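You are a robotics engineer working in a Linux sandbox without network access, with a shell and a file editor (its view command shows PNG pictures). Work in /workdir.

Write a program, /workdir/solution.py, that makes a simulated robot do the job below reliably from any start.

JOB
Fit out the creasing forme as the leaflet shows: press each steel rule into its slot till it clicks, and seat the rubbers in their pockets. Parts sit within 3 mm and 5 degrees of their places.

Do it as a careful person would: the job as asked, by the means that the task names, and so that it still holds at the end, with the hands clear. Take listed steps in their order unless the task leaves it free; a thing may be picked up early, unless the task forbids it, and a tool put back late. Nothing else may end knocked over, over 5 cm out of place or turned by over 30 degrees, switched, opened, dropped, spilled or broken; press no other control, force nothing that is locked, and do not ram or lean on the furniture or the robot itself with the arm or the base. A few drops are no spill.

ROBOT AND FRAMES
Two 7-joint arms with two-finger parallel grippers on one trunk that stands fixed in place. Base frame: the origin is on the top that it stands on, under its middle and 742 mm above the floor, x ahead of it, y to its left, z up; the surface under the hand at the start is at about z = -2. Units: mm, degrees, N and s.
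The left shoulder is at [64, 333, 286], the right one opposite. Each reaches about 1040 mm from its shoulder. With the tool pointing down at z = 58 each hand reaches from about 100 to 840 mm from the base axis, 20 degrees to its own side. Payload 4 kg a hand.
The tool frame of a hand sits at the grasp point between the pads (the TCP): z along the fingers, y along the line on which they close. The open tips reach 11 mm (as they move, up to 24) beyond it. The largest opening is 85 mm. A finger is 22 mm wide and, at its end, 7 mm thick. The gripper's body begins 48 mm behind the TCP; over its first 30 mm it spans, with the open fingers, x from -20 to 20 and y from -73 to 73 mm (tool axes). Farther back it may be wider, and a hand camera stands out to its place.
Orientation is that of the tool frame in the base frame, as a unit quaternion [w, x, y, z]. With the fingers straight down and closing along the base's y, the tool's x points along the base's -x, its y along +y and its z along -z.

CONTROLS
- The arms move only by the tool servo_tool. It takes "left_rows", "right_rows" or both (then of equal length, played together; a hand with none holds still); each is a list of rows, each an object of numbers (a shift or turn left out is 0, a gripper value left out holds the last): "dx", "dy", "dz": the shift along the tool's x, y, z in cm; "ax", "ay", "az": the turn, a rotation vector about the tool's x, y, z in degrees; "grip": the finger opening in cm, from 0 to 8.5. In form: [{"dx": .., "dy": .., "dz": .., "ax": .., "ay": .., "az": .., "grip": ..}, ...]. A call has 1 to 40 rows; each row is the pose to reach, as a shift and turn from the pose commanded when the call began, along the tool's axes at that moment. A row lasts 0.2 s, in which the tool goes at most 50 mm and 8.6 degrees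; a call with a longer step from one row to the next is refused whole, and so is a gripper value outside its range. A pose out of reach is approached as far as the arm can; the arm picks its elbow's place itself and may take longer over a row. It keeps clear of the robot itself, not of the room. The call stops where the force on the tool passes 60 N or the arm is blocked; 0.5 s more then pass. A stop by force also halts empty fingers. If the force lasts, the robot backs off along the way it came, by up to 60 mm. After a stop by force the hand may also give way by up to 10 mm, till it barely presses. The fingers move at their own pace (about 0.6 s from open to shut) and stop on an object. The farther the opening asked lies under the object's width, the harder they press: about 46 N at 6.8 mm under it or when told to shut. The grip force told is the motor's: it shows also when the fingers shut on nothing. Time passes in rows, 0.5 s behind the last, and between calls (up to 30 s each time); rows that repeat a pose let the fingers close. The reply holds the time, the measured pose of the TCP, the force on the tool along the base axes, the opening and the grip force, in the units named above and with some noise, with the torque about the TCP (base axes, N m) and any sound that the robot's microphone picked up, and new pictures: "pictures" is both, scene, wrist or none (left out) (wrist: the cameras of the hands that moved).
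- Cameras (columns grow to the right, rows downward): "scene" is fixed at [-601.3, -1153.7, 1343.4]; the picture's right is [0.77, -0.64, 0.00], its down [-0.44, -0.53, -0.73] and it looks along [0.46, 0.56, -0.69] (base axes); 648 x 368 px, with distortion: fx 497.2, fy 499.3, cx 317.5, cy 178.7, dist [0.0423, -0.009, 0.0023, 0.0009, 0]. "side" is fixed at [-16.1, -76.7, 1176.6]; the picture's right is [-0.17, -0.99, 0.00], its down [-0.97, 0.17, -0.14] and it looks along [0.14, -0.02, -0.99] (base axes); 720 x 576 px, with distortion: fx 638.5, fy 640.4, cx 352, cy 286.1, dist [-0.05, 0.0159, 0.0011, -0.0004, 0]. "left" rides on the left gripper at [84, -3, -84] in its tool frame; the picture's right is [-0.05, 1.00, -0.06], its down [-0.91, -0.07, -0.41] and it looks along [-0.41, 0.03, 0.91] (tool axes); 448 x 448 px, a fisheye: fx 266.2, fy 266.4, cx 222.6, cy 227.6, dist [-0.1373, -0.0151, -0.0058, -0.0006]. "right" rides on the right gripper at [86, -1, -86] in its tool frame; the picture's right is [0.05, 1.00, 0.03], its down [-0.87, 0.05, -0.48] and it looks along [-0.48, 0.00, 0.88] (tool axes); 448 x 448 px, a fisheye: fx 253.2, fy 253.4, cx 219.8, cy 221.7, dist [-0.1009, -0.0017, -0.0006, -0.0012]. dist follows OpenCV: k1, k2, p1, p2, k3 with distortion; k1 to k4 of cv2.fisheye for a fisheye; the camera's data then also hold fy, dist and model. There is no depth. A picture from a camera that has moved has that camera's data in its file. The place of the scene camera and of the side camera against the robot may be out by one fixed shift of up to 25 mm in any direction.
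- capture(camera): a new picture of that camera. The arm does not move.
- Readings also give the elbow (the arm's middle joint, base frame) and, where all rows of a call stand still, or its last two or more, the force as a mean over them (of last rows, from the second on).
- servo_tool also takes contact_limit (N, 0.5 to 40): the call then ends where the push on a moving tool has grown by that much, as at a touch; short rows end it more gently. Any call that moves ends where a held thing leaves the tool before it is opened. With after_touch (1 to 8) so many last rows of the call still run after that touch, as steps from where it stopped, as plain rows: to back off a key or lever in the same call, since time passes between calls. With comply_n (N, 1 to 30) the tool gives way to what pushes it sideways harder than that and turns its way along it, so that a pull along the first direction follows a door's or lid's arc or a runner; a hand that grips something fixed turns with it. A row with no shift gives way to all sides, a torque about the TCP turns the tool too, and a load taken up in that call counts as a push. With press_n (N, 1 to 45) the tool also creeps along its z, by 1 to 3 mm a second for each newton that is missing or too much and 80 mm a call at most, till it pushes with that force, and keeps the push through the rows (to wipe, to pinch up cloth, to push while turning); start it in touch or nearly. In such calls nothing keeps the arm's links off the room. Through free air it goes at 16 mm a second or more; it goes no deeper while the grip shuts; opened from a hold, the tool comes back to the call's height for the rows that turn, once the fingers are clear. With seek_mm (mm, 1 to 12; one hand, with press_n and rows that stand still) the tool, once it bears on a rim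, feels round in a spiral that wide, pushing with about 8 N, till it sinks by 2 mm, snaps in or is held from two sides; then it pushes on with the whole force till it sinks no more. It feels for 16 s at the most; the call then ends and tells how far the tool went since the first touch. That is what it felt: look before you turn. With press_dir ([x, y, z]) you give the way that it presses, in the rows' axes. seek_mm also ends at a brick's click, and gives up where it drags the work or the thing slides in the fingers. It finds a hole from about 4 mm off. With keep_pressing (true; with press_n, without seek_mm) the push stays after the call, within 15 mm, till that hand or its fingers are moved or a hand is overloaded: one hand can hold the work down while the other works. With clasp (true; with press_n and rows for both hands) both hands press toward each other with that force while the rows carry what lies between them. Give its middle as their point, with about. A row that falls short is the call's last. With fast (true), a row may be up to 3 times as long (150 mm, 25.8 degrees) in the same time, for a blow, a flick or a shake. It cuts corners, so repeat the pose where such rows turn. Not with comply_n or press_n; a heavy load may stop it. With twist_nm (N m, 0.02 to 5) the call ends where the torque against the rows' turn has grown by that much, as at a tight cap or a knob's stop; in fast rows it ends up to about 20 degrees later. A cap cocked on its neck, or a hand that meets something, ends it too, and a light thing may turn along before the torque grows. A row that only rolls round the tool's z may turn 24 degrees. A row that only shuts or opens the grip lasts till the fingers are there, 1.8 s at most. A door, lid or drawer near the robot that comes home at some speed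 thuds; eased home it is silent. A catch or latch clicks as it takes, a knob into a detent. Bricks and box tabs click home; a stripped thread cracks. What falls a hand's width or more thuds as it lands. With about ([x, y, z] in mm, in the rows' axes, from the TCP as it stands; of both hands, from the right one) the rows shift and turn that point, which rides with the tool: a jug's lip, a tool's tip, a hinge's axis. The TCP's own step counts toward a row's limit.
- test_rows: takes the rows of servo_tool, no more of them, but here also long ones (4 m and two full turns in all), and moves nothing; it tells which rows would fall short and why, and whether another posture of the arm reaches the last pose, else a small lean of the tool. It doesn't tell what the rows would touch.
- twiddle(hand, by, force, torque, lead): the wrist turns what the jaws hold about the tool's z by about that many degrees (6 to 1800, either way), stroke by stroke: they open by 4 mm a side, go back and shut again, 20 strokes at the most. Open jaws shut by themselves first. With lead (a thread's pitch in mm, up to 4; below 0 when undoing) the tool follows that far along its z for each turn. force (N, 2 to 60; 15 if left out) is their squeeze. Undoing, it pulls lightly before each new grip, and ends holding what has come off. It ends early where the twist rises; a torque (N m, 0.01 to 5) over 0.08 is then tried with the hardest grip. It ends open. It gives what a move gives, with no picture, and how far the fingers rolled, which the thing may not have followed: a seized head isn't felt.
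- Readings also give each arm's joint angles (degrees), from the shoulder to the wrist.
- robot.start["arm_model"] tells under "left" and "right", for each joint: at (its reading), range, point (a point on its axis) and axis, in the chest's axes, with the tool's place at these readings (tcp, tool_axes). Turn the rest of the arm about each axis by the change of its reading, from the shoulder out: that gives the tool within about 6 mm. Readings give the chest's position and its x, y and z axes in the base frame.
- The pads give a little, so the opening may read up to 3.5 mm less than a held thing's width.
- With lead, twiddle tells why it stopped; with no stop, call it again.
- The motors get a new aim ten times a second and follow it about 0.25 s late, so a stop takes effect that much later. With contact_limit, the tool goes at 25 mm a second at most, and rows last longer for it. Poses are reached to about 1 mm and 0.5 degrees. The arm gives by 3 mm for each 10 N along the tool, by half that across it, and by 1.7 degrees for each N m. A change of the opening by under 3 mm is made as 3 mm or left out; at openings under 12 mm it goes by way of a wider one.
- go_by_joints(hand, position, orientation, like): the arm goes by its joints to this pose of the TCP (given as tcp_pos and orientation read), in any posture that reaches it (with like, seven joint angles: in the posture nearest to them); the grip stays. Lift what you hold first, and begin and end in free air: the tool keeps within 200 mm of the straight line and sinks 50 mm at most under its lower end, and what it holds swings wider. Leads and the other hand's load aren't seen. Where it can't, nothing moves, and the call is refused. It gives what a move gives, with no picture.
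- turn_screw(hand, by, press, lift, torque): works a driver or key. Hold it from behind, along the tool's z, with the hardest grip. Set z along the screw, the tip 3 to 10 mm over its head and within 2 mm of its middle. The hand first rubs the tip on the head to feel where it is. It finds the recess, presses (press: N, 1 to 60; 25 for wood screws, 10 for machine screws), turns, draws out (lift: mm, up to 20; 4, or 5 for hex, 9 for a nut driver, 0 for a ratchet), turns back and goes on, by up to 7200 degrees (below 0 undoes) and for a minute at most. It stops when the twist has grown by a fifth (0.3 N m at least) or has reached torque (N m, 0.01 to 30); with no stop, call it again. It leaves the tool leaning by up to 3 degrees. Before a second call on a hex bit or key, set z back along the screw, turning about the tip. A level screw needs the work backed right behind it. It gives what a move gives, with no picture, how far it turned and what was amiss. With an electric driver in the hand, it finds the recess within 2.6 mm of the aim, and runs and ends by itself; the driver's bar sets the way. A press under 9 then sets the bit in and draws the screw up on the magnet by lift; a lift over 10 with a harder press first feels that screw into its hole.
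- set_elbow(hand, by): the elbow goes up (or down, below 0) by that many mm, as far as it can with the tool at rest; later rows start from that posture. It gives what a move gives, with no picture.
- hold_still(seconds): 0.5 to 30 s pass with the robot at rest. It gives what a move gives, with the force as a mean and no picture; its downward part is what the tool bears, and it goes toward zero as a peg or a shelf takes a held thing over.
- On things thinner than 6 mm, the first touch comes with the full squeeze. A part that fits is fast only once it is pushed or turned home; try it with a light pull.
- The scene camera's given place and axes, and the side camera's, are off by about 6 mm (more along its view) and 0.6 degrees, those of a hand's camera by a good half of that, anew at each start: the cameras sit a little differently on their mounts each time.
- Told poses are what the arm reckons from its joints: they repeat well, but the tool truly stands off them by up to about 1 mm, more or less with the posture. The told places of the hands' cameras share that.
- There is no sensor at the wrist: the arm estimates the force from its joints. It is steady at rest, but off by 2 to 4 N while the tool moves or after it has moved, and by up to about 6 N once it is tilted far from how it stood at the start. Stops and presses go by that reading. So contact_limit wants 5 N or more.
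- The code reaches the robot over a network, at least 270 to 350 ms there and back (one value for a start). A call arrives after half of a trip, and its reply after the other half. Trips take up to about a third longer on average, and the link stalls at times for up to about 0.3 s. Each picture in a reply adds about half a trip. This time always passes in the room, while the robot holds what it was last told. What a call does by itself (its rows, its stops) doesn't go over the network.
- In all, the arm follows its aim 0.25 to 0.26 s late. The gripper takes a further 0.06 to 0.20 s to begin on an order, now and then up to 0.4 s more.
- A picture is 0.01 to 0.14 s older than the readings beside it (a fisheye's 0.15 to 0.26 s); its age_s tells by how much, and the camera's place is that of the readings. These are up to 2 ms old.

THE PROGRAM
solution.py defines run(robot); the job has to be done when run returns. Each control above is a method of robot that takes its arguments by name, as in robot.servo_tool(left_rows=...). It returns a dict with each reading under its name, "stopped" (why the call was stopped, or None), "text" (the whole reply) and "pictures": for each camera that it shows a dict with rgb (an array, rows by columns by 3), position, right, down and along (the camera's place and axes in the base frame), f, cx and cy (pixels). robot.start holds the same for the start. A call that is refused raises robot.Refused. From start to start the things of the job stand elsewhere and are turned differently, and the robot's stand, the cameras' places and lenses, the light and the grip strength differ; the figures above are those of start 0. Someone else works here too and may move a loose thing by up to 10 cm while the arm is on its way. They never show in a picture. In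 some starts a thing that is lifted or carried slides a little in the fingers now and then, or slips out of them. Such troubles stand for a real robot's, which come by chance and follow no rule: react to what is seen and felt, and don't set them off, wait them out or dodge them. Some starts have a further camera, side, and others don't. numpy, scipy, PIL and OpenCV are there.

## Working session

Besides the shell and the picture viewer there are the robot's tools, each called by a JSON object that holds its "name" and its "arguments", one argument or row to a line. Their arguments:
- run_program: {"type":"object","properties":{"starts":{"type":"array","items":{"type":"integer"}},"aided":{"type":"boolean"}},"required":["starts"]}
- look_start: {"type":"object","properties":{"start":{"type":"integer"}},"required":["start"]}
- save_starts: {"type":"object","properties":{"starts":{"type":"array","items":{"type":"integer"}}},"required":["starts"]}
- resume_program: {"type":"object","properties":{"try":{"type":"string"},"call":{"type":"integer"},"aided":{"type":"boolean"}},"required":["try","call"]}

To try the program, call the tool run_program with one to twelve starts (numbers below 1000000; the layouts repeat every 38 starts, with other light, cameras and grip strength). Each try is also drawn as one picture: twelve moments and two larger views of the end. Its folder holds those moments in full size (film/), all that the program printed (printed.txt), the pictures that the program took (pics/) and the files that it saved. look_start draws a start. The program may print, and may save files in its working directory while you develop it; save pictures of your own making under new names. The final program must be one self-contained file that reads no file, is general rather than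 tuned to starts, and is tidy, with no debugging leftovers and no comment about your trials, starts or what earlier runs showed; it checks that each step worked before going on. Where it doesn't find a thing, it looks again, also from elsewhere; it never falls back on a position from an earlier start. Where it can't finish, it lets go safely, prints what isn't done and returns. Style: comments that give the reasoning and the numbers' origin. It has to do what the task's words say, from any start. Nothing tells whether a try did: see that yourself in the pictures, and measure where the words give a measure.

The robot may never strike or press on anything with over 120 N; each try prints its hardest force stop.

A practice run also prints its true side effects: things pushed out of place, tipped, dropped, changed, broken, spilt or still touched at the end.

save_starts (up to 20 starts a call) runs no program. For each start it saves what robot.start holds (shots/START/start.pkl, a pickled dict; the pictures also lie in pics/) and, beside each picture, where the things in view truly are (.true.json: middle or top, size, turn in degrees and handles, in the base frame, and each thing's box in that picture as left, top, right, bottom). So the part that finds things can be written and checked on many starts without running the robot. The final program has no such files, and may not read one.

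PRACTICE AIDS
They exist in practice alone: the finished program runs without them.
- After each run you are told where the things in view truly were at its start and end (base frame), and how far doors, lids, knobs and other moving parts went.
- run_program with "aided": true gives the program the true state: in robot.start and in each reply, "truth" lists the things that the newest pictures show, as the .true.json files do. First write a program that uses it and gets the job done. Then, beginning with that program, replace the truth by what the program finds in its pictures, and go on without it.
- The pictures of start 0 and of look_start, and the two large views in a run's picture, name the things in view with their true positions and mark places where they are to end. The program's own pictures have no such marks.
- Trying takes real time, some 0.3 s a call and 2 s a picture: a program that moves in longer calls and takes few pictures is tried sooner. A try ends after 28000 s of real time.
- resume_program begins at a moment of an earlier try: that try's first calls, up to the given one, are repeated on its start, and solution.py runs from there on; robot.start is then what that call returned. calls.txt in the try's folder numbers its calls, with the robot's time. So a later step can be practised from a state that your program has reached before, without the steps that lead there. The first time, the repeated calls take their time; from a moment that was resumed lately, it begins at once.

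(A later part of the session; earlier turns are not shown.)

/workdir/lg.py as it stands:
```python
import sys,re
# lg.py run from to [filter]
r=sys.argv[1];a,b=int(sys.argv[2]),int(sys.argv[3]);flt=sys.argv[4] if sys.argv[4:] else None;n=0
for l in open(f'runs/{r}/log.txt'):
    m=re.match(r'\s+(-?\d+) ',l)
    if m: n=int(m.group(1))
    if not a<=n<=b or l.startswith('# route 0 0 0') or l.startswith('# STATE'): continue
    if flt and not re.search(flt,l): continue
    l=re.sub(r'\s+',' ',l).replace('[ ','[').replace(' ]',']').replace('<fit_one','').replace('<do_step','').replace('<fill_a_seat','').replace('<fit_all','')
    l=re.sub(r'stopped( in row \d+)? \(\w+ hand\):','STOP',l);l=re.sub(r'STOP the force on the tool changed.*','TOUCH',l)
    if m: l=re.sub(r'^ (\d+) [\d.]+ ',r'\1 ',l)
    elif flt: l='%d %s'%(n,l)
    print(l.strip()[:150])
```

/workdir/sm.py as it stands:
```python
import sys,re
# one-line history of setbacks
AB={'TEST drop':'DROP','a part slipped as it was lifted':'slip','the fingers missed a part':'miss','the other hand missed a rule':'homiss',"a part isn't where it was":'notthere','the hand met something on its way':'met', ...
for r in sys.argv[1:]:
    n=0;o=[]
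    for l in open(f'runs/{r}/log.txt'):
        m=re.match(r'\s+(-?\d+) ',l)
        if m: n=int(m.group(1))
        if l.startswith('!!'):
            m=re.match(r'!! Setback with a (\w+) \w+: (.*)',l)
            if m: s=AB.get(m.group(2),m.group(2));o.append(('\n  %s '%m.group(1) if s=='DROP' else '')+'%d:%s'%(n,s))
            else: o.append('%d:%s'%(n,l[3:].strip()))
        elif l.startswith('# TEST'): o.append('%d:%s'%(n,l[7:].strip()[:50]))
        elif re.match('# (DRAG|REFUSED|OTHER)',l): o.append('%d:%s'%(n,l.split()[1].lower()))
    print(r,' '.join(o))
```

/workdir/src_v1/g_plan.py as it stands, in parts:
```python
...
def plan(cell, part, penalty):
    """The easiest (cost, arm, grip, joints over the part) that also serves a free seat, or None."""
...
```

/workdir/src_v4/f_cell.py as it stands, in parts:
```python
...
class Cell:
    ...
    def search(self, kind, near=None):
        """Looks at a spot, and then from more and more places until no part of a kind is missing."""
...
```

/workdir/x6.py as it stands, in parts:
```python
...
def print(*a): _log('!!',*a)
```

{"name": "run_program", "arguments": {
  "starts": [26,27,38,41,44,46,47,49,50,51,52,54],
  "aided": true
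}}

```text
start 26: the program ran to its end; ended at 1112 s after 445 calls; force stops 0; side effects: none; picture: runs/033_start26/film.png
truly, at the start (base frame, mm): ejection rubber middle [493.0, 330.0, -1.0], turned 170.0 degrees; ejection rubber middle [498.0, 255.0, -1.0], turned 79.0 degrees; ejection rubber middle [378.0, 312.0, -1.0], turned 95.0 degrees; ejection rubber middle [177.0, -378.0, -1.0], turned 81.0 degrees; ejection rubber middle [79.0, -159.0, -1.0], turned 87.0 degrees; ejection rubber middle [85.0, 119.0, -1.0], turned 147.0 degrees; long creasing rule middle [341.0, 239.0, 10.0], turned 81.0 degrees; long creasing rule middle [336.0, 207.0, 10.0], turned 81.0 degrees; long creasing rule middle [331.0, 175.0, 10.0], turned 81.0 degrees; long creasing rule middle [326.0, 143.0, 10.0], turned 81.0 degrees; medium creasing rule middle [372.0, -372.0, 10.0], turned 143.0 degrees; medium creasing rule middle [393.0, -344.0, 10.0], turned 143.0 degrees; medium creasing rule middle [413.0, -317.0, 10.0], turned 143.0 degrees; medium creasing rule middle [434.0, -290.0, 10.0], turned 143.0 degrees; short creasing rule middle [437.0, -421.0, 10.0], turned 143.0 degrees; short creasing rule middle [458.0, -394.0, 10.0], turned 143.0 degrees
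truly, at the end (base frame, mm): ejection rubber middle [351.0, -40.0, 14.0], turned 91.0 degrees; ejection rubber middle [352.0, -97.0, 14.0], turned 92.0 degrees; ejection rubber middle [351.0, 17.0, 14.0], turned 91.0 degrees; ejection rubber middle [353.0, -154.0, 14.0], turned 91.0 degrees; ejection rubber middle [283.0, -98.0, 14.0], turned 91.0 degrees; ejection rubber middle [421.0, 19.0, 14.0], turned 91.0 degrees; long creasing rule middle [350.0, 52.0, 9.0], turned 91.0 degrees; long creasing rule middle [351.0, -17.0, 9.0], turned 91.0 degrees; long creasing rule middle [352.0, -63.0, 9.0], turned 91.0 degrees; long creasing rule middle [353.0, -131.0, 9.0], turned 91.0 degrees; medium creasing rule middle [444.0, 19.0, 9.0], turned -89.0 degrees; medium creasing rule middle [399.0, 18.0, 9.0], turned -89.0 degrees; medium creasing rule middle [305.0, -98.0, 9.0], turned -89.0 degrees; medium creasing rule middle [259.0, -98.0, 9.0], turned -89.0 degrees; short creasing rule middle [399.0, -39.0, 9.0], turned -89.0 degrees; short creasing rule middle [401.0, -153.0, 9.0], turned -89.0 degrees
All rules are clicked in and all rubbers seated.

start 27: the program ran to its end; ended at 1451 s after 609 calls; force stops 0; side effects: none; picture: runs/033_start27/film.png
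truly, at the start (base frame, mm): ejection rubber middle [424.0, 247.0, 7.0], turned -61.0 degrees; ejection rubber middle [453.0, 302.0, 7.0], turned -83.0 degrees; ejection rubber middle [210.0, 208.0, 7.0], turned 32.0 degrees; ejection rubber middle [565.0, -264.0, 7.0], turned 42.0 degrees; ejection rubber middle [206.0, 379.0, 7.0], turned -30.0 degrees; ejection rubber middle [439.0, -311.0, 7.0], turned -16.0 degrees; long creasing rule middle [246.0, -258.0, 17.0], turned 78.0 degrees; long creasing rule middle [240.0, -290.0, 17.0], turned 78.0 degrees; long creasing rule middle [233.0, -321.0, 17.0], turned 78.0 degrees; long creasing rule middle [227.0, -353.0, 17.0], turned 78.0 degrees; medium creasing rule middle [274.0, 351.0, 17.0], turned 77.0 degrees; medium creasing rule middle [307.0, 343.0, 17.0], turned 77.0 degrees; medium creasing rule middle [340.0, 335.0, 17.0], turned 77.0 degrees; medium creasing rule middle [374.0, 327.0, 17.0], turned 77.0 degrees; short creasing rule middle [255.0, 271.0, 17.0], turned 77.0 degrees; short creasing rule middle [288.0, 264.0, 17.0], turned 77.0 degrees
truly, at the end (base frame, mm): ejection rubber middle [346.0, 84.0, 21.0], turned -95.0 degrees; ejection rubber middle [342.0, 28.0, 21.0], turned -95.0 degrees; ejection rubber middle [337.0, -29.0, 21.0], turned 85.0 degrees; ejection rubber middle [332.0, -87.0, 21.0], turned 85.0 degrees; ejection rubber middle [267.0, -24.0, 21.0], turned 86.0 degrees; ejection rubber middle [416.0, 78.0, 21.0], turned 85.0 degrees; long creasing rule middle [349.0, 118.0, 17.0], turned 85.0 degrees; long creasing rule middle [343.0, 50.0, 17.0], turned 85.0 degrees; long creasing rule middle [339.0, 5.0, 17.0], turned 85.0 degrees; long creasing rule middle [334.0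, -63.0, 17.0], turned 85.0 degrees; medium creasing rule middle [244.0, -22.0, 17.0], turned 85.0 degrees; medium creasing rule middle [439.0, 76.0, 17.0], turned 85.0 degrees; medium creasing rule middle [393.0, 80.0, 17.0], turned 85.0 degrees; medium creasing rule middle [289.0, -25.0, 17.0], turned -95.0 degrees; short creasing rule middle [284.0, -82.0, 17.0], turned 85.0 degrees; short creasing rule middle [379.0, -90.0, 17.0], turned 85.0 degrees
Setback with a green rubber: the hand met something on its way
Setback with a green rubber: a rubber wasn't felt to sink into its pocket
All rules are clicked in and all rubbers seated.

start 38: the program ran to its end; ended at 1253 s after 495 calls; force stops 0; side effects: none; picture: runs/033_start38/film.png
truly, at the start (base frame, mm): ejection rubber middle [250.0, -518.0, 7.0], turned -25.0 degrees; ejection rubber middle [265.0, 383.0, 7.0], turned -136.0 degrees; ejection rubber middle [163.0, 336.0, 7.0], turned -76.0 degrees; ejection rubber middle [366.0, -308.0, 7.0], turned -23.0 degrees; ejection rubber middle [122.0, 237.0, 7.0], turned 53.0 degrees; ejection rubber middle [343.0, 209.0, 7.0], turned -77.0 degrees; long creasing rule middle [256.0, 248.0, 18.0], turned 78.0 degrees; long creasing rule middle [248.0, 213.0, 18.0], turned 78.0 degrees; long creasing rule middle [240.0, 177.0, 18.0], turned 78.0 degrees; long creasing rule middle [232.0, 142.0, 18.0], turned 78.0 degrees; medium creasing rule middle [168.0, -318.0, 18.0], turned 80.0 degrees; medium creasing rule middle [206.0, -325.0, 18.0], turned 80.0 degrees; medium creasing rule middle [244.0, -331.0, 18.0], turned 80.0 degrees; medium creasing rule middle [282.0, -338.0, 18.0], turned 80.0 degrees; short creasing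 rule middle [153.0, -409.0, 18.0], turned 80.0 degrees; short creasing rule middle [191.0, -415.0, 18.0], turned 80.0 degrees
truly, at the end (base frame, mm): ejection rubber middle [282.0, -53.0, 23.0], turned 88.0 degrees; ejection rubber middle [279.0, -118.0, 23.0], turned 88.0 degrees; ejection rubber middle [284.0, 11.0, 23.0], turned -92.0 degrees; ejection rubber middle [276.0, -181.0, 23.0], turned -92.0 degrees; ejection rubber middle [201.0, -114.0, 23.0], turned 88.0 degrees; ejection rubber middle [363.0, 8.0, 23.0], turned -92.0 degrees; long creasing rule middle [285.0, 49.0, 17.0], turned 88.0 degrees; long creasing rule middle [283.0, -28.0, 17.0], turned 88.0 degrees; long creasing rule middle [281.0, -79.0, 17.0], turned 88.0 degrees; long creasing rule middle [278.0, -155.0, 17.0], turned 88.0 degrees; medium creasing rule middle [226.0, -115.0, 17.0], turned 88.0 degrees; medium creasing rule middle [337.0, 9.0, 17.0], turned 88.0 degrees; medium creasing rule middle [175.0, -113.0, 17.0], turned 88.0 degrees; medium creasing rule middle [388.0, 7.0, 17.0], turned 88.0 degrees; short creasing rule middle [330.0, -183.0, 17.0], turned -92.0 degrees; short creasing rule middle [228.0, -51.0, 17.0], turned -92.0 degrees
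All rules are clicked in and all rubbers seated.

start 41: the program ran to its end; ended at 1754 s after 723 calls; force stops 0; side effects: none; picture: runs/033_start41/film.png
truly, at the start (base frame, mm): ejection rubber middle [607.0, 330.0, 1.0], turned 157.0 degrees; ejection rubber middle [292.0, 452.0, 1.0], turned -115.0 degrees; ejection rubber middle [108.0, 258.0, 1.0], turned 66.0 degrees; ejection rubber middle [400.0, 384.0, 1.0], turned 158.0 degrees; ejection rubber middle [151.0, -198.0, 1.0], turned -60.0 degrees; ejection rubber middle [475.0, -179.0, 1.0], turned -132.0 degrees; long creasing rule middle [300.0, 344.0, 13.0], turned 107.0 degrees; long creasing rule middle [310.0, 309.0, 13.0], turned 107.0 degrees; long creasing rule middle [321.0, 275.0, 13.0], turned 107.0 degrees; long creasing rule middle [331.0, 240.0, 13.0], turned 107.0 degrees; medium creasing rule middle [252.0, -197.0, 13.0], turned 87.0 degrees; medium creasing rule middle [290.0, -199.0, 13.0], turned 87.0 degrees; medium creasing rule middle [328.0, -201.0, 13.0], turned 87.0 degrees; medium creasing rule middle [367.0, -203.0, 13.0], turned 87.0 degrees; short creasing rule middle [248.0, -288.0, 13.0], turned 87.0 degrees; short creasing rule middle [286.0, -290.0, 13.0], turned 87.0 degrees
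truly, at the end (base frame, mm): ejection rubber middle [347.0, -77.0, 17.0], turned 92.0 degrees; ejection rubber middle [344.0, -13.0, 17.0], turned 92.0 degrees; ejection rubber middle [340.0, 114.0, 17.0], turned 92.0 degrees; ejection rubber middle [342.0, 50.0, 17.0], turned 92.0 degrees; ejection rubber middle [267.0, -16.0, 17.0], turned -88.0 degrees; ejection rubber middle [419.0, 116.0, 17.0], turned 92.0 degrees; long creasing rule middle [341.0, 75.0, 12.0], turned 92.0 degrees; long creasing rule middle [343.0, 25.0, 12.0], turned 92.0 degrees; long creasing rule middle [339.0, 152.0, 12.0], turned 92.0 degrees; long creasing rule middle [346.0, -51.0, 12.0], turned 92.0 degrees; medium creasing rule middle [393.0, 115.0, 12.0], turned 92.0 degrees; medium creasing rule middle [241.0, -17.0, 12.0], turned 92.0 degrees; medium creasing rule middle [291.0, -15.0, 12.0], turned 92.0 degrees; medium creasing rule middle [444.0, 117.0, 12.0], turned 92.0 degrees; short creasing rule middle [289.0, 48.0, 12.0], turned 92.0 degrees; short creasing rule middle [395.0, 52.0, 12.0], turned 92.0 degrees
Setback with a red rubber: the fingers missed a part
All rules are clicked in and all rubbers seated.

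start 44: the program ran to its end; ended at 1129 s after 455 calls; force stops 0; side effects: none; picture: runs/033_start44/film.png
truly, at the start (base frame, mm): ejection rubber middle [46.0, 247.0, 3.0], turned 152.0 degrees; ejection rubber middle [380.0, -370.0, 3.0], turned -83.0 degrees; ejection rubber middle [430.0, 283.0, 3.0], turned 39.0 degrees; ejection rubber middle [178.0, 180.0, 3.0], turned 98.0 degrees; ejection rubber middle [102.0, -191.0, 3.0], turned 66.0 degrees; ejection rubber middle [469.0, 204.0, 3.0], turned -104.0 degrees; long creasing rule middle [257.0, 353.0, 13.0], turned 84.0 degrees; long creasing rule middle [253.0, 321.0, 13.0], turned 84.0 degrees; long creasing rule middle [250.0, 290.0, 13.0], turned 84.0 degrees; long creasing rule middle [246.0, 258.0, 13.0], turned 84.0 degrees; medium creasing rule middle [181.0, -263.0, 13.0], turned 92.0 degrees; medium creasing rule middle [215.0, -262.0, 13.0], turned 92.0 degrees; medium creasing rule middle [249.0, -261.0, 13.0], turned 92.0 degrees; medium creasing rule middle [282.0, -260.0, 13.0], turned 92.0 degrees; short creasing rule middle [184.0, -344.0, 13.0], turned 92.0 degrees; short creasing rule middle [218.0, -343.0, 13.0], turned 92.0 degrees
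truly, at the end (base frame, mm): ejection rubber middle [290.0, 40.0, 17.0], turned 90.0 degrees; ejection rubber middle [290.0, -72.0, 17.0], turned 89.0 degrees; ejection rubber middle [290.0, -16.0, 17.0], turned 90.0 degrees; ejection rubber middle [289.0, -128.0, 17.0], turned 90.0 degrees; ejection rubber middle [220.0, -72.0, 17.0], turned 89.0 degrees; ejection rubber middle [360.0, 40.0, 17.0], turned -91.0 degrees; long creasing rule middle [291.0, 74.0, 13.0], turned 89.0 degrees; long creasing rule middle [290.0, 6.0, 13.0], turned 89.0 degrees; long creasing rule middle [290.0, -39.0, 13.0], turned 89.0 degrees; long creasing rule middle [289.0, -106.0, 13.0], turned 89.0 degrees; medium creasing rule middle [243.0, -72.0, 13.0], turned 90.0 degrees; medium creasing rule middle [337.0, 40.0, 13.0], turned 89.0 degrees; medium creasing rule middle [198.0, -71.0, 13.0], turned 89.0 degrees; medium creasing rule middle [382.0, 39.0, 13.0], turned 89.0 degrees; short creasing rule middle [336.0, -129.0, 13.0], turned 89.0 degrees; short creasing rule middle [243.0, -16.0, 13.0], turned 90.0 degrees
Setback with a long rule: a part slipped as it was lifted
All rules are clicked in and all rubbers seated.

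start 46: the program ran to its end; ended at 998 s after 448 calls; force stops 0; side effects: none; picture: runs/033_start46/film.png
truly, at the start (base frame, mm): ejection rubber middle [324.0, 416.0, 6.0], turned 75.0 degrees; ejection rubber middle [72.0, 79.0, 6.0], turned -26.0 degrees; ejection rubber middle [76.0, 185.0, 6.0], turned 164.0 degrees; ejection rubber middle [132.0, -13.0, 6.0], turned -152.0 degrees; ejection rubber middle [57.0, -166.0, 6.0], turned -167.0 degrees; ejection rubber middle [199.0, -314.0, 6.0], turned -42.0 degrees; long creasing rule middle [379.0, -389.0, 16.0], turned -92.0 degrees; long creasing rule middle [380.0, -355.0, 16.0], turned -92.0 degrees; long creasing rule middle [381.0, -322.0, 16.0], turned -92.0 degrees; long creasing rule middle [382.0, -288.0, 16.0], turned -92.0 degrees; medium creasing rule middle [302.0, 248.0, 16.0], turned 100.0 degrees; medium creasing rule middle [267.0, 241.0, 16.0], turned 100.0 degrees; medium creasing rule middle [232.0, 235.0, 16.0], turned 100.0 degrees; medium creasing rule middle [197.0, 229.0, 16.0], turned 100.0 degrees; short creasing rule middle [288.0, 332.0, 16.0], turned 100.0 degrees; short creasing rule middle [252.0, 325.0, 16.0], turned 100.0 degrees
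truly, at the end (base frame, mm): ejection rubber middle [323.0, -129.0, 21.0], turned -89.0 degrees; ejection rubber middle [320.0, -10.0, 21.0], turned -88.0 degrees; ejection rubber middle [322.0, -69.0, 21.0], turned 92.0 degrees; ejection rubber middle [319.0, 50.0, 21.0], turned -89.0 degrees; ejection rubber middle [392.0, 51.0, 21.0], turned -89.0 degrees; ejection rubber middle [248.0, -71.0, 21.0], turned -89.0 degrees; long creasing rule middle [318.0, 85.0, 16.0], turned 91.0 degrees; long creasing rule middle [319.0, 14.0, 16.0], turned -89.0 degrees; long creasing rule middle [321.0, -34.0, 16.0], turned -89.0 degrees; long creasing rule middle [322.0, -105.0, 16.0], turned -89.0 degrees; medium creasing rule middle [416.0, 52.0, 16.0], turned 91.0 degrees; medium creasing rule middle [368.0, 51.0, 16.0], turned 91.0 degrees; medium creasing rule middle [272.0, -71.0, 16.0], turned 91.0 degrees; medium creasing rule middle [224.0, -72.0, 16.0], turned 91.0 degrees; short creasing rule middle [270.0, -11.0, 16.0], turned -89.0 degrees; short creasing rule middle [373.0, -128.0, 16.0], turned 91.0 degrees
All rules are clicked in and all rubbers seated.

start 47: the program ran to its end; ended at 1053 s after 451 calls; force stops 0; side effects: none; picture: runs/033_start47/film.png
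truly, at the start (base frame, mm): ejection rubber middle [308.0, 346.0, 4.0], turned -47.0 degrees; ejection rubber middle [488.0, 198.0, 4.0], turned 104.0 degrees; ejection rubber middle [159.0, -105.0, 4.0], turned 179.0 degrees; ejection rubber middle [526.0, -357.0, 4.0], turned -56.0 degrees; ejection rubber middle [170.0, 195.0, 4.0], turned -86.0 degrees; ejection rubber middle [152.0, -187.0, 4.0], turned 176.0 degrees; long creasing rule middle [266.0, 279.0, 16.0], turned 88.0 degrees; long creasing rule middle [265.0, 243.0, 16.0], turned 88.0 degrees; long creasing rule middle [263.0, 206.0, 16.0], turned 88.0 degrees; long creasing rule middle [262.0, 170.0, 16.0], turned 88.0 degrees; medium creasing rule middle [209.0, -314.0, 16.0], turned 81.0 degrees; medium creasing rule middle [247.0, -320.0, 16.0], turned 81.0 degrees; medium creasing rule middle [285.0, -326.0, 16.0], turned 81.0 degrees; medium creasing rule middle [323.0, -332.0, 16.0], turned 81.0 degrees; short creasing rule middle [194.0, -405.0, 16.0], turned 81.0 degrees; short creasing rule middle [232.0, -411.0, 16.0], turned 81.0 degrees
truly, at the end (base frame, mm): ejection rubber middle [335.0, 17.0, 21.0], turned -88.0 degrees; ejection rubber middle [339.0, -111.0, 21.0], turned 91.0 degrees; ejection rubber middle [337.0, -47.0, 21.0], turned -89.0 degrees; ejection rubber middle [340.0, -176.0, 21.0], turned 92.0 degrees; ejection rubber middle [415.0, 19.0, 21.0], turned -89.0 degrees; ejection rubber middle [260.0, -113.0, 21.0], turned -88.0 degrees; long creasing rule middle [335.0, 56.0, 15.0], turned 91.0 degrees; long creasing rule middle [337.0, -21.0, 15.0], turned 91.0 degrees; long creasing rule middle [338.0, -73.0, 15.0], turned 92.0 degrees; long creasing rule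 middle [340.0, -150.0, 15.0], turned 91.0 degrees; medium creasing rule middle [389.0, 19.0, 15.0], turned 92.0 degrees; medium creasing rule middle [234.0, -114.0, 15.0], turned 91.0 degrees; medium creasing rule middle [441.0, 20.0, 15.0], turned 91.0 degrees; medium creasing rule middle [285.0, -113.0, 15.0], turned 91.0 degrees; short creasing rule middle [287.0, -177.0, 15.0], turned 91.0 degrees; short creasing rule middle [391.0, -46.0, 15.0], turned 91.0 degrees
All rules are clicked in and all rubbers seated.

start 49: the program ran to its end; ended at 1154 s after 475 calls; force stops 0; side effects: none; picture: runs/033_start49/film.png
truly, at the start (base frame, mm): ejection rubber middle [343.0, 268.0, 7.0], turned 87.0 degrees; ejection rubber middle [219.0, -310.0, 7.0], turned 67.0 degrees; ejection rubber middle [496.0, 365.0, 7.0], turned -41.0 degrees; ejection rubber middle [496.0, -235.0, 7.0], turned 56.0 degrees; ejection rubber middle [180.0, 53.0, 7.0], turned 126.0 degrees; ejection rubber middle [265.0, 473.0, 7.0], turned -152.0 degrees; long creasing rule middle [299.0, 409.0, 17.0], turned 92.0 degrees; long creasing rule middle [300.0, 376.0, 17.0], turned 92.0 degrees; long creasing rule middle [300.0, 344.0, 17.0], turned 92.0 degrees; long creasing rule middle [301.0, 311.0, 17.0], turned 92.0 degrees; medium creasing rule middle [302.0, -177.0, 17.0], turned 87.0 degrees; medium creasing rule middle [336.0, -179.0, 17.0], turned 87.0 degrees; medium creasing rule middle [371.0, -181.0, 17.0], turned 87.0 degrees; medium creasing rule middle [405.0, -182.0, 17.0], turned 87.0 degrees; short creasing rule middle [298.0, -260.0, 17.0], turned 87.0 degrees; short creasing rule middle [332.0, -261.0, 17.0], turned 87.0 degrees
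truly, at the end (base frame, mm): ejection rubber middle [343.0, 109.0, 21.0], turned 88.0 degrees; ejection rubber middle [339.0, -6.0, 21.0], turned 89.0 degrees; ejection rubber middle [344.0, 166.0, 21.0], turned -91.0 degrees; ejection rubber middle [340.0, 52.0, 21.0], turned 88.0 degrees; ejection rubber middle [270.0, 54.0, 21.0], turned 89.0 degrees; ejection rubber middle [415.0, 165.0, 21.0], turned 88.0 degrees; long creasing rule middle [342.0, 86.0, 16.0], turned -92.0 degrees; long creasing rule middle [340.0, 17.0, 16.0], turned -92.0 degrees; long creasing rule middle [345.0, 201.0, 16.0], turned 88.0 degrees; long creasing rule middle [343.0, 132.0, 16.0], turned 88.0 degrees; medium creasing rule middle [247.0, 54.0, 16.0], turned 88.0 degrees; medium creasing rule middle [293.0, 53.0, 16.0], turned 88.0 degrees; medium creasing rule middle [438.0, 164.0, 16.0], turned 88.0 degrees; medium creasing rule middle [392.0, 165.0, 16.0], turned 88.0 degrees; short creasing rule middle [295.0, 110.0, 16.0], turned 88.0 degrees; short creasing rule middle [390.0, 108.0, 16.0], turned 88.0 degrees
Setback with a medium rule: a part slipped as it was lifted
All rules are clicked in and all rubbers seated.

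start 50: the program ran to its end; ended at 1222 s after 500 calls; force stops 0; side effects: none; picture: runs/033_start50/film.png
truly, at the start (base frame, mm): ejection rubber middle [82.0, 235.0, 6.0], turned 164.0 degrees; ejection rubber middle [393.0, 308.0, 6.0], turned -80.0 degrees; ejection rubber middle [377.0, 472.0, 6.0], turned -14.0 degrees; ejection rubber middle [425.0, -142.0, 6.0], turned -146.0 degrees; ejection rubber middle [419.0, -262.0, 6.0], turned -38.0 degrees; ejection rubber middle [149.0, 58.0, 6.0], turned -72.0 degrees; long creasing rule middle [198.0, 411.0, 16.0], turned 96.0 degrees; long creasing rule middle [201.0, 378.0, 16.0], turned 96.0 degrees; long creasing rule middle [205.0, 344.0, 16.0], turned 96.0 degrees; long creasing rule middle [208.0, 311.0, 16.0], turned 96.0 degrees; medium creasing rule middle [190.0, -174.0, 16.0], turned 95.0 degrees; medium creasing rule middle [226.0, -170.0, 16.0], turned 95.0 degrees; medium creasing rule middle [261.0, -167.0, 16.0], turned 95.0 degrees; medium creasing rule middle [297.0, -164.0, 16.0], turned 95.0 degrees; short creasing rule middle [199.0, -258.0, 16.0], turned 95.0 degrees; short creasing rule middle [234.0, -255.0, 16.0], turned 95.0 degrees
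truly, at the end (base frame, mm): ejection rubber middle [315.0, 102.0, 20.0], turned 97.0 degrees; ejection rubber middle [309.0, 161.0, 20.0], turned -83.0 degrees; ejection rubber middle [323.0, 43.0, 20.0], turned -83.0 degrees; ejection rubber middle [329.0, -16.0, 20.0], turned -84.0 degrees; ejection rubber middle [250.0, 35.0, 20.0], turned -83.0 degrees; ejection rubber middle [382.0, 169.0, 20.0], turned -83.0 degrees; long creasing rule middle [305.0, 196.0, 16.0], turned 97.0 degrees; long creasing rule middle [327.0, 8.0, 16.0], turned -83.0 degrees; long creasing rule middle [313.0, 125.0, 16.0], turned 97.0 degrees; long creasing rule middle [319.0, 78.0, 16.0], turned 97.0 degrees; medium creasing rule middle [405.0, 172.0, 16.0], turned 97.0 degrees; medium creasing rule middle [358.0, 166.0, 16.0], turned 97.0 degrees; medium creasing rule middle [227.0, 32.0, 16.0], turned 97.0 degrees; medium creasing rule middle [274.0, 37.0, 16.0], turned 97.0 degrees; short creasing rule middle [280.0, -22.0, 16.0], turned 97.0 degrees; short creasing rule middle [267.0, 96.0, 16.0], turned 97.0 degrees
Setback with a long rule: a part slipped as it was lifted
All rules are clicked in and all rubbers seated.

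start 51: the program ran to its end; ended at 1066 s after 446 calls; force stops 0; side effects: none; picture: runs/033_start51/film.png
truly, at the start (base frame, mm): ejection rubber middle [223.0, 316.0, 2.0], turned -77.0 degrees; ejection rubber middle [131.0, 276.0, 2.0], turned -88.0 degrees; ejection rubber middle [337.0, 329.0, 2.0], turned 122.0 degrees; ejection rubber middle [252.0, 247.0, 2.0], turned -95.0 degrees; ejection rubber middle [328.0, -163.0, 2.0], turned 178.0 degrees; ejection rubber middle [226.0, -199.0, 2.0], turned -110.0 degrees; long creasing rule middle [96.0, 220.0, 12.0], turned 89.0 degrees; long creasing rule middle [95.0, 188.0, 12.0], turned 89.0 degrees; long creasing rule middle [95.0, 155.0, 12.0], turned 89.0 degrees; long creasing rule middle [94.0, 123.0, 12.0], turned 89.0 degrees; medium creasing rule middle [348.0, -276.0, 12.0], turned 69.0 degrees; medium creasing rule middle [381.0, -288.0, 12.0], turned 69.0 degrees; medium creasing rule middle [413.0, -300.0, 12.0], turned 69.0 degrees; medium creasing rule middle [445.0, -313.0, 12.0], turned 69.0 degrees; short creasing rule middle [319.0, -353.0, 12.0], turned 69.0 degrees; short creasing rule middle [352.0, -365.0, 12.0], turned 69.0 degrees
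truly, at the end (base frame, mm): ejection rubber middle [318.0, 19.0, 16.0], turned -87.0 degrees; ejection rubber middle [315.0, 76.0, 16.0], turned -87.0 degrees; ejection rubber middle [321.0, -39.0, 17.0], turned -87.0 degrees; ejection rubber middle [324.0, -95.0, 17.0], turned -87.0 degrees; ejection rubber middle [250.0, -43.0, 16.0], turned -87.0 degrees; ejection rubber middle [385.0, 79.0, 16.0], turned -87.0 degrees; long creasing rule middle [313.0, 110.0, 12.0], turned 93.0 degrees; long creasing rule middle [319.0, -4.0, 12.0], turned 93.0 degrees; long creasing rule middle [322.0, -73.0, 12.0], turned 93.0 degrees; long creasing rule middle [317.0, 42.0, 12.0], turned 93.0 degrees; medium creasing rule middle [363.0, 78.0, 12.0], turned 93.0 degrees; medium creasing rule middle [408.0, 81.0, 12.0], turned 93.0 degrees; medium creasing rule middle [273.0, -41.0, 12.0], turned 93.0 degrees; medium creasing rule middle [227.0, -43.0, 12.0], turned 93.0 degrees; short creasing rule middle [371.0, -94.0, 12.0], turned 93.0 degrees; short creasing rule middle [365.0, 21.0, 12.0], turned 93.0 degrees
Setback with a green rubber: the fingers missed a part
All rules are clicked in and all rubbers seated.

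start 52: the program ran to its end; ended at 1170 s after 482 calls; force stops 0; side effects: none; picture: runs/033_start52/film.png
truly, at the start (base frame, mm): ejection rubber middle [608.0, 115.0, 7.0], turned -97.0 degrees; ejection rubber middle [418.0, 93.0, 7.0], turned 42.0 degrees; ejection rubber middle [505.0, 198.0, 7.0], turned 96.0 degrees; ejection rubber middle [327.0, -311.0, 7.0], turned 29.0 degrees; ejection rubber middle [159.0, -103.0, 7.0], turned 36.0 degrees; ejection rubber middle [122.0, 73.0, 7.0], turned 118.0 degrees; long creasing rule middle [292.0, 249.0, 18.0], turned 101.0 degrees; long creasing rule middle [299.0, 215.0, 18.0], turned 101.0 degrees; long creasing rule middle [306.0, 181.0, 18.0], turned 101.0 degrees; long creasing rule middle [312.0, 148.0, 18.0], turned 101.0 degrees; medium creasing rule middle [152.0, -377.0, 18.0], turned 94.0 degrees; medium creasing rule middle [188.0, -374.0, 18.0], turned 94.0 degrees; medium creasing rule middle [225.0, -372.0, 18.0], turned 94.0 degrees; medium creasing rule middle [261.0, -370.0, 18.0], turned 94.0 degrees; short creasing rule middle [158.0, -463.0, 18.0], turned 94.0 degrees; short creasing rule middle [194.0, -461.0, 18.0], turned 94.0 degrees
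truly, at the end (base frame, mm): ejection rubber middle [336.0, -14.0, 22.0], turned -96.0 degrees; ejection rubber middle [325.0, -135.0, 22.0], turned -95.0 degrees; ejection rubber middle [330.0, -75.0, 22.0], turned 85.0 degrees; ejection rubber middle [318.0, -196.0, 22.0], turned 85.0 degrees; ejection rubber middle [250.0, -128.0, 22.0], turned 85.0 degrees; ejection rubber middle [410.0, -21.0, 22.0], turned 85.0 degrees; long creasing rule middle [339.0, 22.0, 17.0], turned 85.0 degrees; long creasing rule middle [332.0, -50.0, 17.0], turned 85.0 degrees; long creasing rule middle [328.0, -99.0, 17.0], turned 85.0 degrees; long creasing rule middle [321.0, -171.0, 17.0], turned 85.0 degrees; medium creasing rule middle [386.0, -19.0, 17.0], turned 85.0 degrees; medium creasing rule middle [274.0, -130.0, 17.0], turned 85.0 degrees; medium creasing rule middle [226.0, -126.0, 17.0], turned 85.0 degrees; medium creasing rule middle [434.0, -23.0, 17.0], turned 85.0 degrees; short creasing rule middle [380.0, -79.0, 17.0], turned 85.0 degrees; short creasing rule middle [268.0, -191.0, 17.0], turned -95.0 degrees
Setback with a medium rule: a part isn't where it was
All rules are clicked in and all rubbers seated.

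start 54: the program ran to its end; ended at 1165 s after 480 calls; force stops 0; side effects: none; picture: runs/033_start54/film.png
truly, at the start (base frame, mm): ejection rubber middle [253.0, 448.0, 6.0], turned -85.0 degrees; ejection rubber middle [406.0, -342.0, 6.0], turned 162.0 degrees; ejection rubber middle [126.0, -184.0, 6.0], turned -70.0 degrees; ejection rubber middle [475.0, 277.0, 6.0], turned -38.0 degrees; ejection rubber middle [364.0, 347.0, 6.0], turned 46.0 degrees; ejection rubber middle [402.0, 502.0, 6.0], turned 29.0 degrees; long creasing rule middle [239.0, 398.0, 17.0], turned 98.0 degrees; long creasing rule middle [244.0, 362.0, 17.0], turned 98.0 degrees; long creasing rule middle [249.0, 326.0, 17.0], turned 98.0 degrees; long creasing rule middle [254.0, 290.0, 17.0], turned 98.0 degrees; medium creasing rule middle [212.0, -252.0, 17.0], turned 105.0 degrees; medium creasing rule middle [249.0, -242.0, 17.0], turned 105.0 degrees; medium creasing rule middle [287.0, -232.0, 17.0], turned 105.0 degrees; medium creasing rule middle [324.0, -223.0, 17.0], turned 105.0 degrees; short creasing rule middle [236.0, -341.0, 17.0], turned 105.0 degrees; short creasing rule middle [273.0, -331.0, 17.0], turned 105.0 degrees
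truly, at the end (base frame, mm): ejection rubber middle [291.0, 7.0, 22.0], turned -93.0 degrees; ejection rubber middle [294.0, 72.0, 22.0], turned -93.0 degrees; ejection rubber middle [286.0, -57.0, 22.0], turned -93.0 degrees; ejection rubber middle [298.0, 136.0, 22.0], turned -93.0 degrees; ejection rubber middle [211.0, 11.0, 21.0], turned -94.0 degrees; ejection rubber middle [377.0, 131.0, 22.0], turned -93.0 degrees; long creasing rule middle [288.0, -32.0, 16.0], turned -93.0 degrees; long creasing rule middle [300.0, 174.0, 16.0], turned 87.0 degrees; long creasing rule middle [295.0, 97.0, 16.0], turned 87.0 degrees; long creasing rule middle [293.0, 45.0, 16.0], turned 87.0 degrees; medium creasing rule middle [237.0, 10.0, 16.0], turned 87.0 degrees; medium creasing rule middle [186.0, 13.0, 16.0], turned 87.0 degrees; medium creasing rule middle [351.0, 132.0, 16.0], turned 87.0 degrees; medium creasing rule middle [402.0, 129.0, 16.0], turned 87.0 degrees; short creasing rule middle [240.0, 74.0, 16.0], turned 87.0 degrees; short creasing rule middle [347.0, 68.0, 16.0], turned 87.0 degrees
Setback with a green rubber: the arm was stopped on its way
Setback with a green rubber: a rubber wasn't felt to sink into its pocket
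All rules are clicked in and all rubbers seated.
```

```bash
cd /workdir; python3 sm.py 033_start27 033_start41 033_start54 033_start52; python3 lg.py 033_start27 395 560 'PLAN|SEEN|SHORT|Setback|SEATED|fallen|HELD|ASIDE|INSPECT|FELT|TOUCH' | head -50
```

```text
033_start27 419:met 517:nosink 535:refused 608:All rules are clicked in and all rubbers seated.
033_start41 343:miss 550:refused 581:refused 721:All rules are clicked in and all rubbers seated.
033_start54 400:stopped 436:nosink 480:All rules are clicked in and all rubbers seated.
033_start52 118:notthere 135:refused 257:refused 480:All rules are clicked in and all rubbers seated.
395 # SHORT green 2.972608351773019 0.1726083517730217 [-2.86 0.82 -0.68]
404 # PLAN green right [205. 379.45 6.92] [0. 0. 1.] 0 0 10 [-3.54 0. 24.1] 23.378180946041333
411 # SEEN [1.58 -1.01 0.] 0.5119460587850426 0.9642857142857143 0.013934581897602761
418 picture 52 put HELD eject [-0.47 0.75 24.8] yaw -0 tilt 0
419 !! Setback with a green rubber: the hand met something on its way
428 # fallen rubber [261.88 -30.08 20.51] [-0.05 -0.11 0.99] 0.9107806691449815
428 # PLAN green right [261.88 -30.08 23.98] [0. -0. 1.] 0 90 0 [0. 0. 21.45] 46.114075744054816
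431 # SEEN [1.28 0.33 0.] -2.2132671177161853 0.9 -0.008527219409301233
440 picture 57 put HELD eject [-0.15 0.07 24.] yaw 2 tilt 90
444 # SHORT green 2.9428924322445624 1.6428924322445653 [-0.73 -1.84 -1.64]
457 # INSPECT (0, -96, 0) 0.9281437125748503 [0.46 -0.46 -0.49] [3.62 -0.64 -0.06]
457 # SEATED [0.46 -0.46 -0.49] 0.08460598261770456
463 # FELT (0, -96, 0) -0.3184714047177408
463 # INSPECT (0, 84, 0) 0.919732441471572 [-0.39 0.08 -0.53] [-1.75 -0.01 0.33]
463 # SEATED [-0.39 0.08 -0.53] 0.33059978529322187
468 # FELT (0, 84, 0) -0.3184714047177408
468 # INSPECT (0, -36, 0) 0.8916083916083916 [0.27 0.6 -0.23] [4.23 -1.23 -0.32]
468 # SEATED [0.27 0.6 -0.23] 0.3624161257770121
473 # FELT (0, -36, 0) -0.018471404717743667
473 # INSPECT (0, 24, 0) 0.8561643835616437 [0.14 0.45 -0.25] [0.49 -0.84 -0.6]
473 # SEATED [0.14 0.45 -0.25] 0.5992247427685403
480 # FELT (0, 24, 0) -0.2184714047177394
480 # INSPECT (74, 84, 90) 0.9003831417624522 [-0.36 -0.77 0.93] [-4.18 2.18 -0.85]
480 # SEATED [-0.36 -0.77 0.93] 0.9272493066910479
488 # FELT (74, 84, 90) -0.028149358651759826
488 # INSPECT (-74, -36, 90) 0.6589147286821706 [-4.17 1.04 0.24] [-9.62 -0.71 -0.36]
488 # SEATED [-4.17 1.04 0.24] 0.2968265068836132
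497 # fallen rubber [-80.43 82.48 0.49] [0.01 0.98 0.21] 0.46835443037974683
497 # fallen rubber [265.17 -27.45 20.79] [0.02 -0.21 0.98] 0.9306569343065694
497 # SEATED [-4.53 1.08 -0.35] 0.6268146680305975
497 # PLAN green left [265.17 -27.45 23.99] [-0. 0. 1.] 0 90 0 [0. 0. 21.45] 46.134542838124
501 # SEEN [1.21 -0.31 0.] -0.22895710154493543 0.9 -0.04327961498144425
508 picture 65 put HELD eject [0.7 0.03 23.4] yaw 0 tilt 90
512 # SHORT green 2.944503037260027 2.2445030372600314 [8.28 0.66 -2.24]
517 !! Setback with a green rubber: a rubber wasn't felt to sink into its pocket
526 # fallen rubber [257.77 -19.82 23.03] [0.04 1. 0.08] 0.9518072289156626
526 # PLAN green left [257.77 -19.82 22.09] [-0. 1. -0.] 0 270 60 [0. 20.58 17.88] 46.134542838124
530 # SEEN [-0.72 0.34 0.] 0.879449775959614 0.95 0.2896621917100198
538 # ASIDE [120.96 -126.88 24.69]
550 # fallen rubber [-73.75 -60. 6.92] [0. 0. 1.] 0.0
550 # fallen rubber [-66.27 165.02 9.68] [0.25 0.84 -0.49] 0.3395061728395062
550 # fallen rubber [100.79 -127.34 7.2] [0. 0. 1.] 0.9506172839506173
550 # PLAN green left [100.79 -127.34 6.92] [0. 0. 1.] 0 90 0 [0. 0. 21.45] 46.134542838124
555 # SEEN [0.3 -0.04 0.] -0.5193877417005126 1.0 -0.1439225876020951
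```

```bash
cd /workdir && python3 lg.py 033_start27 411 422; python3 lg.py 033_start27 432 447; python3 lg.py 033_start27 508 517; python3 lg.py 033_start54 398 445 'PLAN|SEEN|SHORT|Setback|SEATED|fallen|HELD|ASIDE|put'
```

```text
411 picture 51 take
# SEEN [1.58 -1.01 0.] 0.5119460587850426 0.9642857142857143 0.013934581897602761
412 r move<settle<take [209.6 376.4 48.] y149.9 t10 g 23.1 0 F [1 0 2]
413 r move<settle<take [209.5 377.2 31.5] y149.9 t10 g 23.1 0 F [1 1 1]
414 r grip<take [209. 376.2 31.7] y150.5 t10 g 11.2 17 F [1 2 1]
415 r move<take [209.8 377. 45.7] y150.3 t10 g 11.2 17 F [1 1 0]
416 r move<take [209.6 376.8 91.7] y150.4 t10 g 11.2 18 F [1 0 0]
417 r go_by_joints<leg<travel [265.9 -26.8 106.5] y85.3 t10 g 11.2 18 F [1 2 2]
418 picture 52 put HELD eject [-0.47 0.75 24.8] yaw -0 tilt 0
# SEAT (-74, -36, 90) [-0.06 0. 0.]
419 r move<settle<put [266.2 -26.5 75.6] y85.2 t10 g 6.4 0 F [0 0 4] STOP the held thing left the tool; the comma
!! Setback with a green rubber: the hand met something on its way
420 r move<back_off<let_go [266.3 -26.9 107.4] y85.3 t10 g 6.4 0 F [0 0 1]
421 r go_by_joints<leg<travel [325.9 -22.1 112.7] y-180.0 t15 g 6.4 0 F [0 2 1]
422 r grip<look_at<look_round [325.8 -22.1 112.8] y-180.0 t15 g 84.8 0 F [1 2 1]
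432 r move<settle<take [263.3 -30.2 62.5] y179.9 t0 g 46.0 0 F [2 0 3]
433 r move<settle<take [263.4 -30.8 44.9] y180.0 t0 g 46.0 0 F [3 0 2]
434 r move<settle<take [263.4 -28.8 45.3] y179.9 t0 g 46.0 0 F [1 0 2]
435 r move<settle<take [262.7 -29.9 46.4] y179.9 t0 g 46.0 0 F [2 1 3]
436 r grip<take [262.7 -29.8 46.4] y179.4 t0 g 33.5 15 F [2 0 4]
437 r move<take [263.3 -30.3 60.6] y179.4 t0 g 33.5 15 F [1 1 0]
438 r move<take [263.1 -29.7 104.8] y179.9 t0 g 33.5 15 F [1 0 0]
439 r go_by_joints<leg<travel [266.8 -23.1 104.] y175.3 t0 g 33.5 15 F [0 0 2]
440 picture 57 put HELD eject [-0.15 0.07 24.] yaw 2 tilt 90
# SEAT (-74, -36, 90) [-0.19 -0.16 -0.]
441 r move<settle<put [265.6 -23.8 52.2] y175.3 t0 g 33.5 15 F [2 1 4]
442 r move<touch<put [265.9 -23.5 46.5] y175.3 t0 g 33.5 16 F [0 0 2] TOUCH
443 r press<put [258.4 -22.9 45.4] y174.4 t1 g 33.1 15 F [2 -5 11]
444 r press<put [266.6 -25.5 45.2] y175.0 t0 g 33.1 15 F [0 4 9]
# SHORT green 2.9428924322445624 1.6428924322445653 [-0.73 -1.84 -1.64]
445 r press<put [266.5 -25.6 45.2] y175.0 t0 g 33.1 15 F [1 4 11]
446 r press<ease<put [265.7 -27.9 45.2] y174.8 t0 g 33.1 15 F [1 2 3]
447 r grip<release<put [265.6 -27.7 44.1] y174.8 t0 g 39.6 0 F [1 2 1]
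508 picture 65 put HELD eject [0.7 0.03 23.4] yaw 0 tilt 90
# SEAT (-74, -36, 90) [0.14 -0.23 0.]
509 l move<settle<put [267. -23.2 51.2] y175.0 t0 g 33.1 13 F [0 -1 2]
510 l move<touch<put [266.8 -23. 45.4] y175.0 t0 g 33.1 13 F [0 -2 2] TOUCH
511 l press<put [265. -24.1 44.7] y172.9 t0 g 33.1 13 F [0 -2 8]
512 l press<put [258.6 -21.9 44.7] y174.0 t0 g 33.5 13 F [1 -6 8]
# SHORT green 2.944503037260027 2.2445030372600314 [8.28 0.66 -2.24]
513 l press<put [258.6 -21.8 44.6] y173.9 t0 g 33.1 13 F [0 -4 13]
514 l press<ease<put [258.3 -19.4 44.5] y174.0 t0 g 33.1 13 F [0 -4 3]
515 l bear<release<put [258.2 -19.6 44.5] y174.0 t0 g 33.1 13 F [0 -2 6]
516 l grip<release<put [258.2 -19.4 44.4] y173.9 t0 g 38.7 0 F [0 -3 0]
517 l move<release<put [258.4 -20.4 103.4] y173.9 t0 g 38.7 0 F [0 -1 0]
!! Setback with a green rubber: a rubber wasn't felt to sink into its pocket
400 !! Setback with a green rubber: the arm was stopped on its way
412 # fallen rubber [364.28 319.18 5.61] [-0.01 0.02 1.] 0.967032967032967
412 # PLAN green left [364.28 319.18 5.29] [0. -0. 1.] 0 0 0 [0. 0. 21.94] 24.858556536036296
417 # SEEN [-0.2 -0.43 0.] -0.21514555475937414 1.0 -0.13138817079397846
424 picture 59 put HELD eject [0.47 -0.56 23.7] yaw -0 tilt 0
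425 l move<settle<put [211.5 12.2 52.4] y-93.5 t0 g 12.3 36 F [3 1 2]
426 l move<touch<put [211.7 11.9 45.6] y-93.5 t0 g 12.3 37 F [2 1 3] TOUCH
427 l press<put [210.4 11.2 45.8] y-93.1 t2 g 12.3 37 F [12 10 11]
428 l press<put [211.7 11.4 45.7] y-95.4 t1 g 12.3 37 F [3 8 12]
428 # SHORT green 2.3268040152036846 2.426804015203686 [0.62 -0.2 -2.43]
429 l press<put [211.7 11.4 45.7] y-95.4 t1 g 12.3 37 F [3 8 12]
430 l press<ease<put [211.6 11.3 45.8] y-95.3 t1 g 12.3 37 F [4 5 2]
431 l bear<release<put [211.7 11.4 45.7] y-95.4 t2 g 12.3 36 F [3 4 4]
432 l bear<release<put [211.8 11.4 45.8] y-95.5 t2 g 12.3 37 F [2 4 0]
433 l bear<release<put [211.8 11.5 45.8] y-95.5 t2 g 12.3 36 F [2 3 2]
434 l bear<release<put [212. 11.5 45.8] y-95.5 t2 g 12.3 37 F [-1 2 3]
435 l grip<release<put [213.1 11.2 45.7] y-95.5 t2 g 18.0 0 F [1 2 2]
436 l move<release<put [212.7 11.3 105.6] y-95.5 t1 g 18.0 0 F [1 0 1]
436 !! Setback with a green rubber: a rubber wasn't felt to sink into its pocket
444 # fallen rubber [211.11 11.22 21.12] [-0.02 0.13 0.99] 0.9172661870503598
444 # SEATED [-0.65 0.48 -0.24] 1.347204552395305
```

```bash
cd /workdir && cat > t_rub.py <<'E'
import re,glob,collections
S=collections.defaultdict(list)
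for f in sorted(glob.glob('runs/029*/log.txt')+glob.glob('runs/03*/log.txt')):
    L=open(f).read().split('\n');plan=None;n=0
    for i,l in enumerate(L):
        if l.startswith('# PLAN'):
            m=re.search(r'\] (\d+) (\d+) (-?\d+) \[',l);plan=tuple(map(int,m.groups()));n=0
        if 'press<put' in l: n+=1
        if l.startswith('# SHORT') and l.split()[2] in('red','green'):
            a,b=map(float,l.split()[3:5]);S[(plan[0]%180,plan[1]%180)].append((n,round(a,1),round(b,1),f[5:16],L[i-1].split()[0]))
for k,v in S.items():
    print(k,len(v),collections.Counter(x[0] for x in v));print('   ',[x for x in v if x[2]>1.2])
E
python3 t_rub.py; python3 lg.py 033_start41 343 620 'PLAN|Setback|fallen|no view' | head -40
```

```text
(0, 0) 115 Counter({1: 64, 0: 50, 2: 1})
    [(1, 4.2, 1.7, '029_start17', '276'), (0, 1.3, 1.3, '029_start4/', '445'), (2, 2.3, 2.4, '033_start54', '428')]
(0, 90) 62 Counter({0: 31, 1: 29, 2: 2})
    [(2, 2.9, 1.6, '033_start27', '444'), (2, 2.9, 2.2, '033_start27', '512')]
343 !! Setback with a red rubber: the fingers missed a part
355 # fallen rubber [706.08 318.31 4.76] [-0. -0.03 1.] 0.6831683168316832
366 # fallen rubber [706.44 319.01 0.27] [-0.01 -0.01 1.] 0.9587628865979382
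366 # fallen rubber [887.83 671.64 2.22] [0. 0. 1.] 0.0
366 # PLAN red left [706.44 319.01 2.22] [0. -0. 1.] 0 0 0 [0. 0. 22.01] 24.70169612939697
418 # PLAN green left [474.24 -179.21 2.21] [0. 0. 1.] 0 0 0 [0. 0. 22.01] 24.69941039560677
435 # PLAN green left [150.8 -197.17 2.21] [0. 0. 1.] 0 180 0 [0. 0. 22.01] 24.69941039560677
472 # fallen rubber [289.25 207.25 2.22] [0. 0. 1.] 0.0
472 # fallen rubber [343.81 -13.26 15.] [0.02 0.04 1.] 0.6372549019607844
488 # fallen rubber [299.59 219.19 -3.69] [0.04 -0.69 -0.73] 0.43402777777777785
488 # fallen rubber [340.88 113.78 18.97] [-0.02 0.05 1.] 0.9327217125382262
502 # fallen rubber [299.21 216.61 0.92] [0.02 0.8 0.6] 0.4982817869415807
502 # fallen rubber [342.33 50.22 18.41] [0. -0.13 0.99] 0.7424242424242424
518 # fallen rubber [347.07 -74.85 16.11] [-0. 0.18 0.98] 0.6309148264984228
536 # fallen rubber [419.96 116.81 15.63] [-0.02 1. -0.02] 0.6493506493506495
541 # PLAN green left [419.96 116.81 19.15] [0. 1. 0.] 180 90 60 [-0. 20.21 -17.11] 50.10508838819092
571 # fallen rubber [502.87 368.96 -1.15] [-0.01 1. -0.03] 0.7526881720430108
571 # fallen rubber [738.75 410. 2.22] [0. 0. 1.] 0.0
571 # PLAN green left [502.87 368.96 0.1] [-0. 1. 0.] 180 90 60 [-0. 20.21 -17.11] 50.10508838819092
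600 # fallen rubber [457.35 451.72 -0.01] [-0. 0.01 1.] 0.7888888888888889
600 # PLAN green left [457.35 451.72 2.22] [-0. -0. 1.] 0 0 0 [0. 0. 22.01] 24.70169612939697
```

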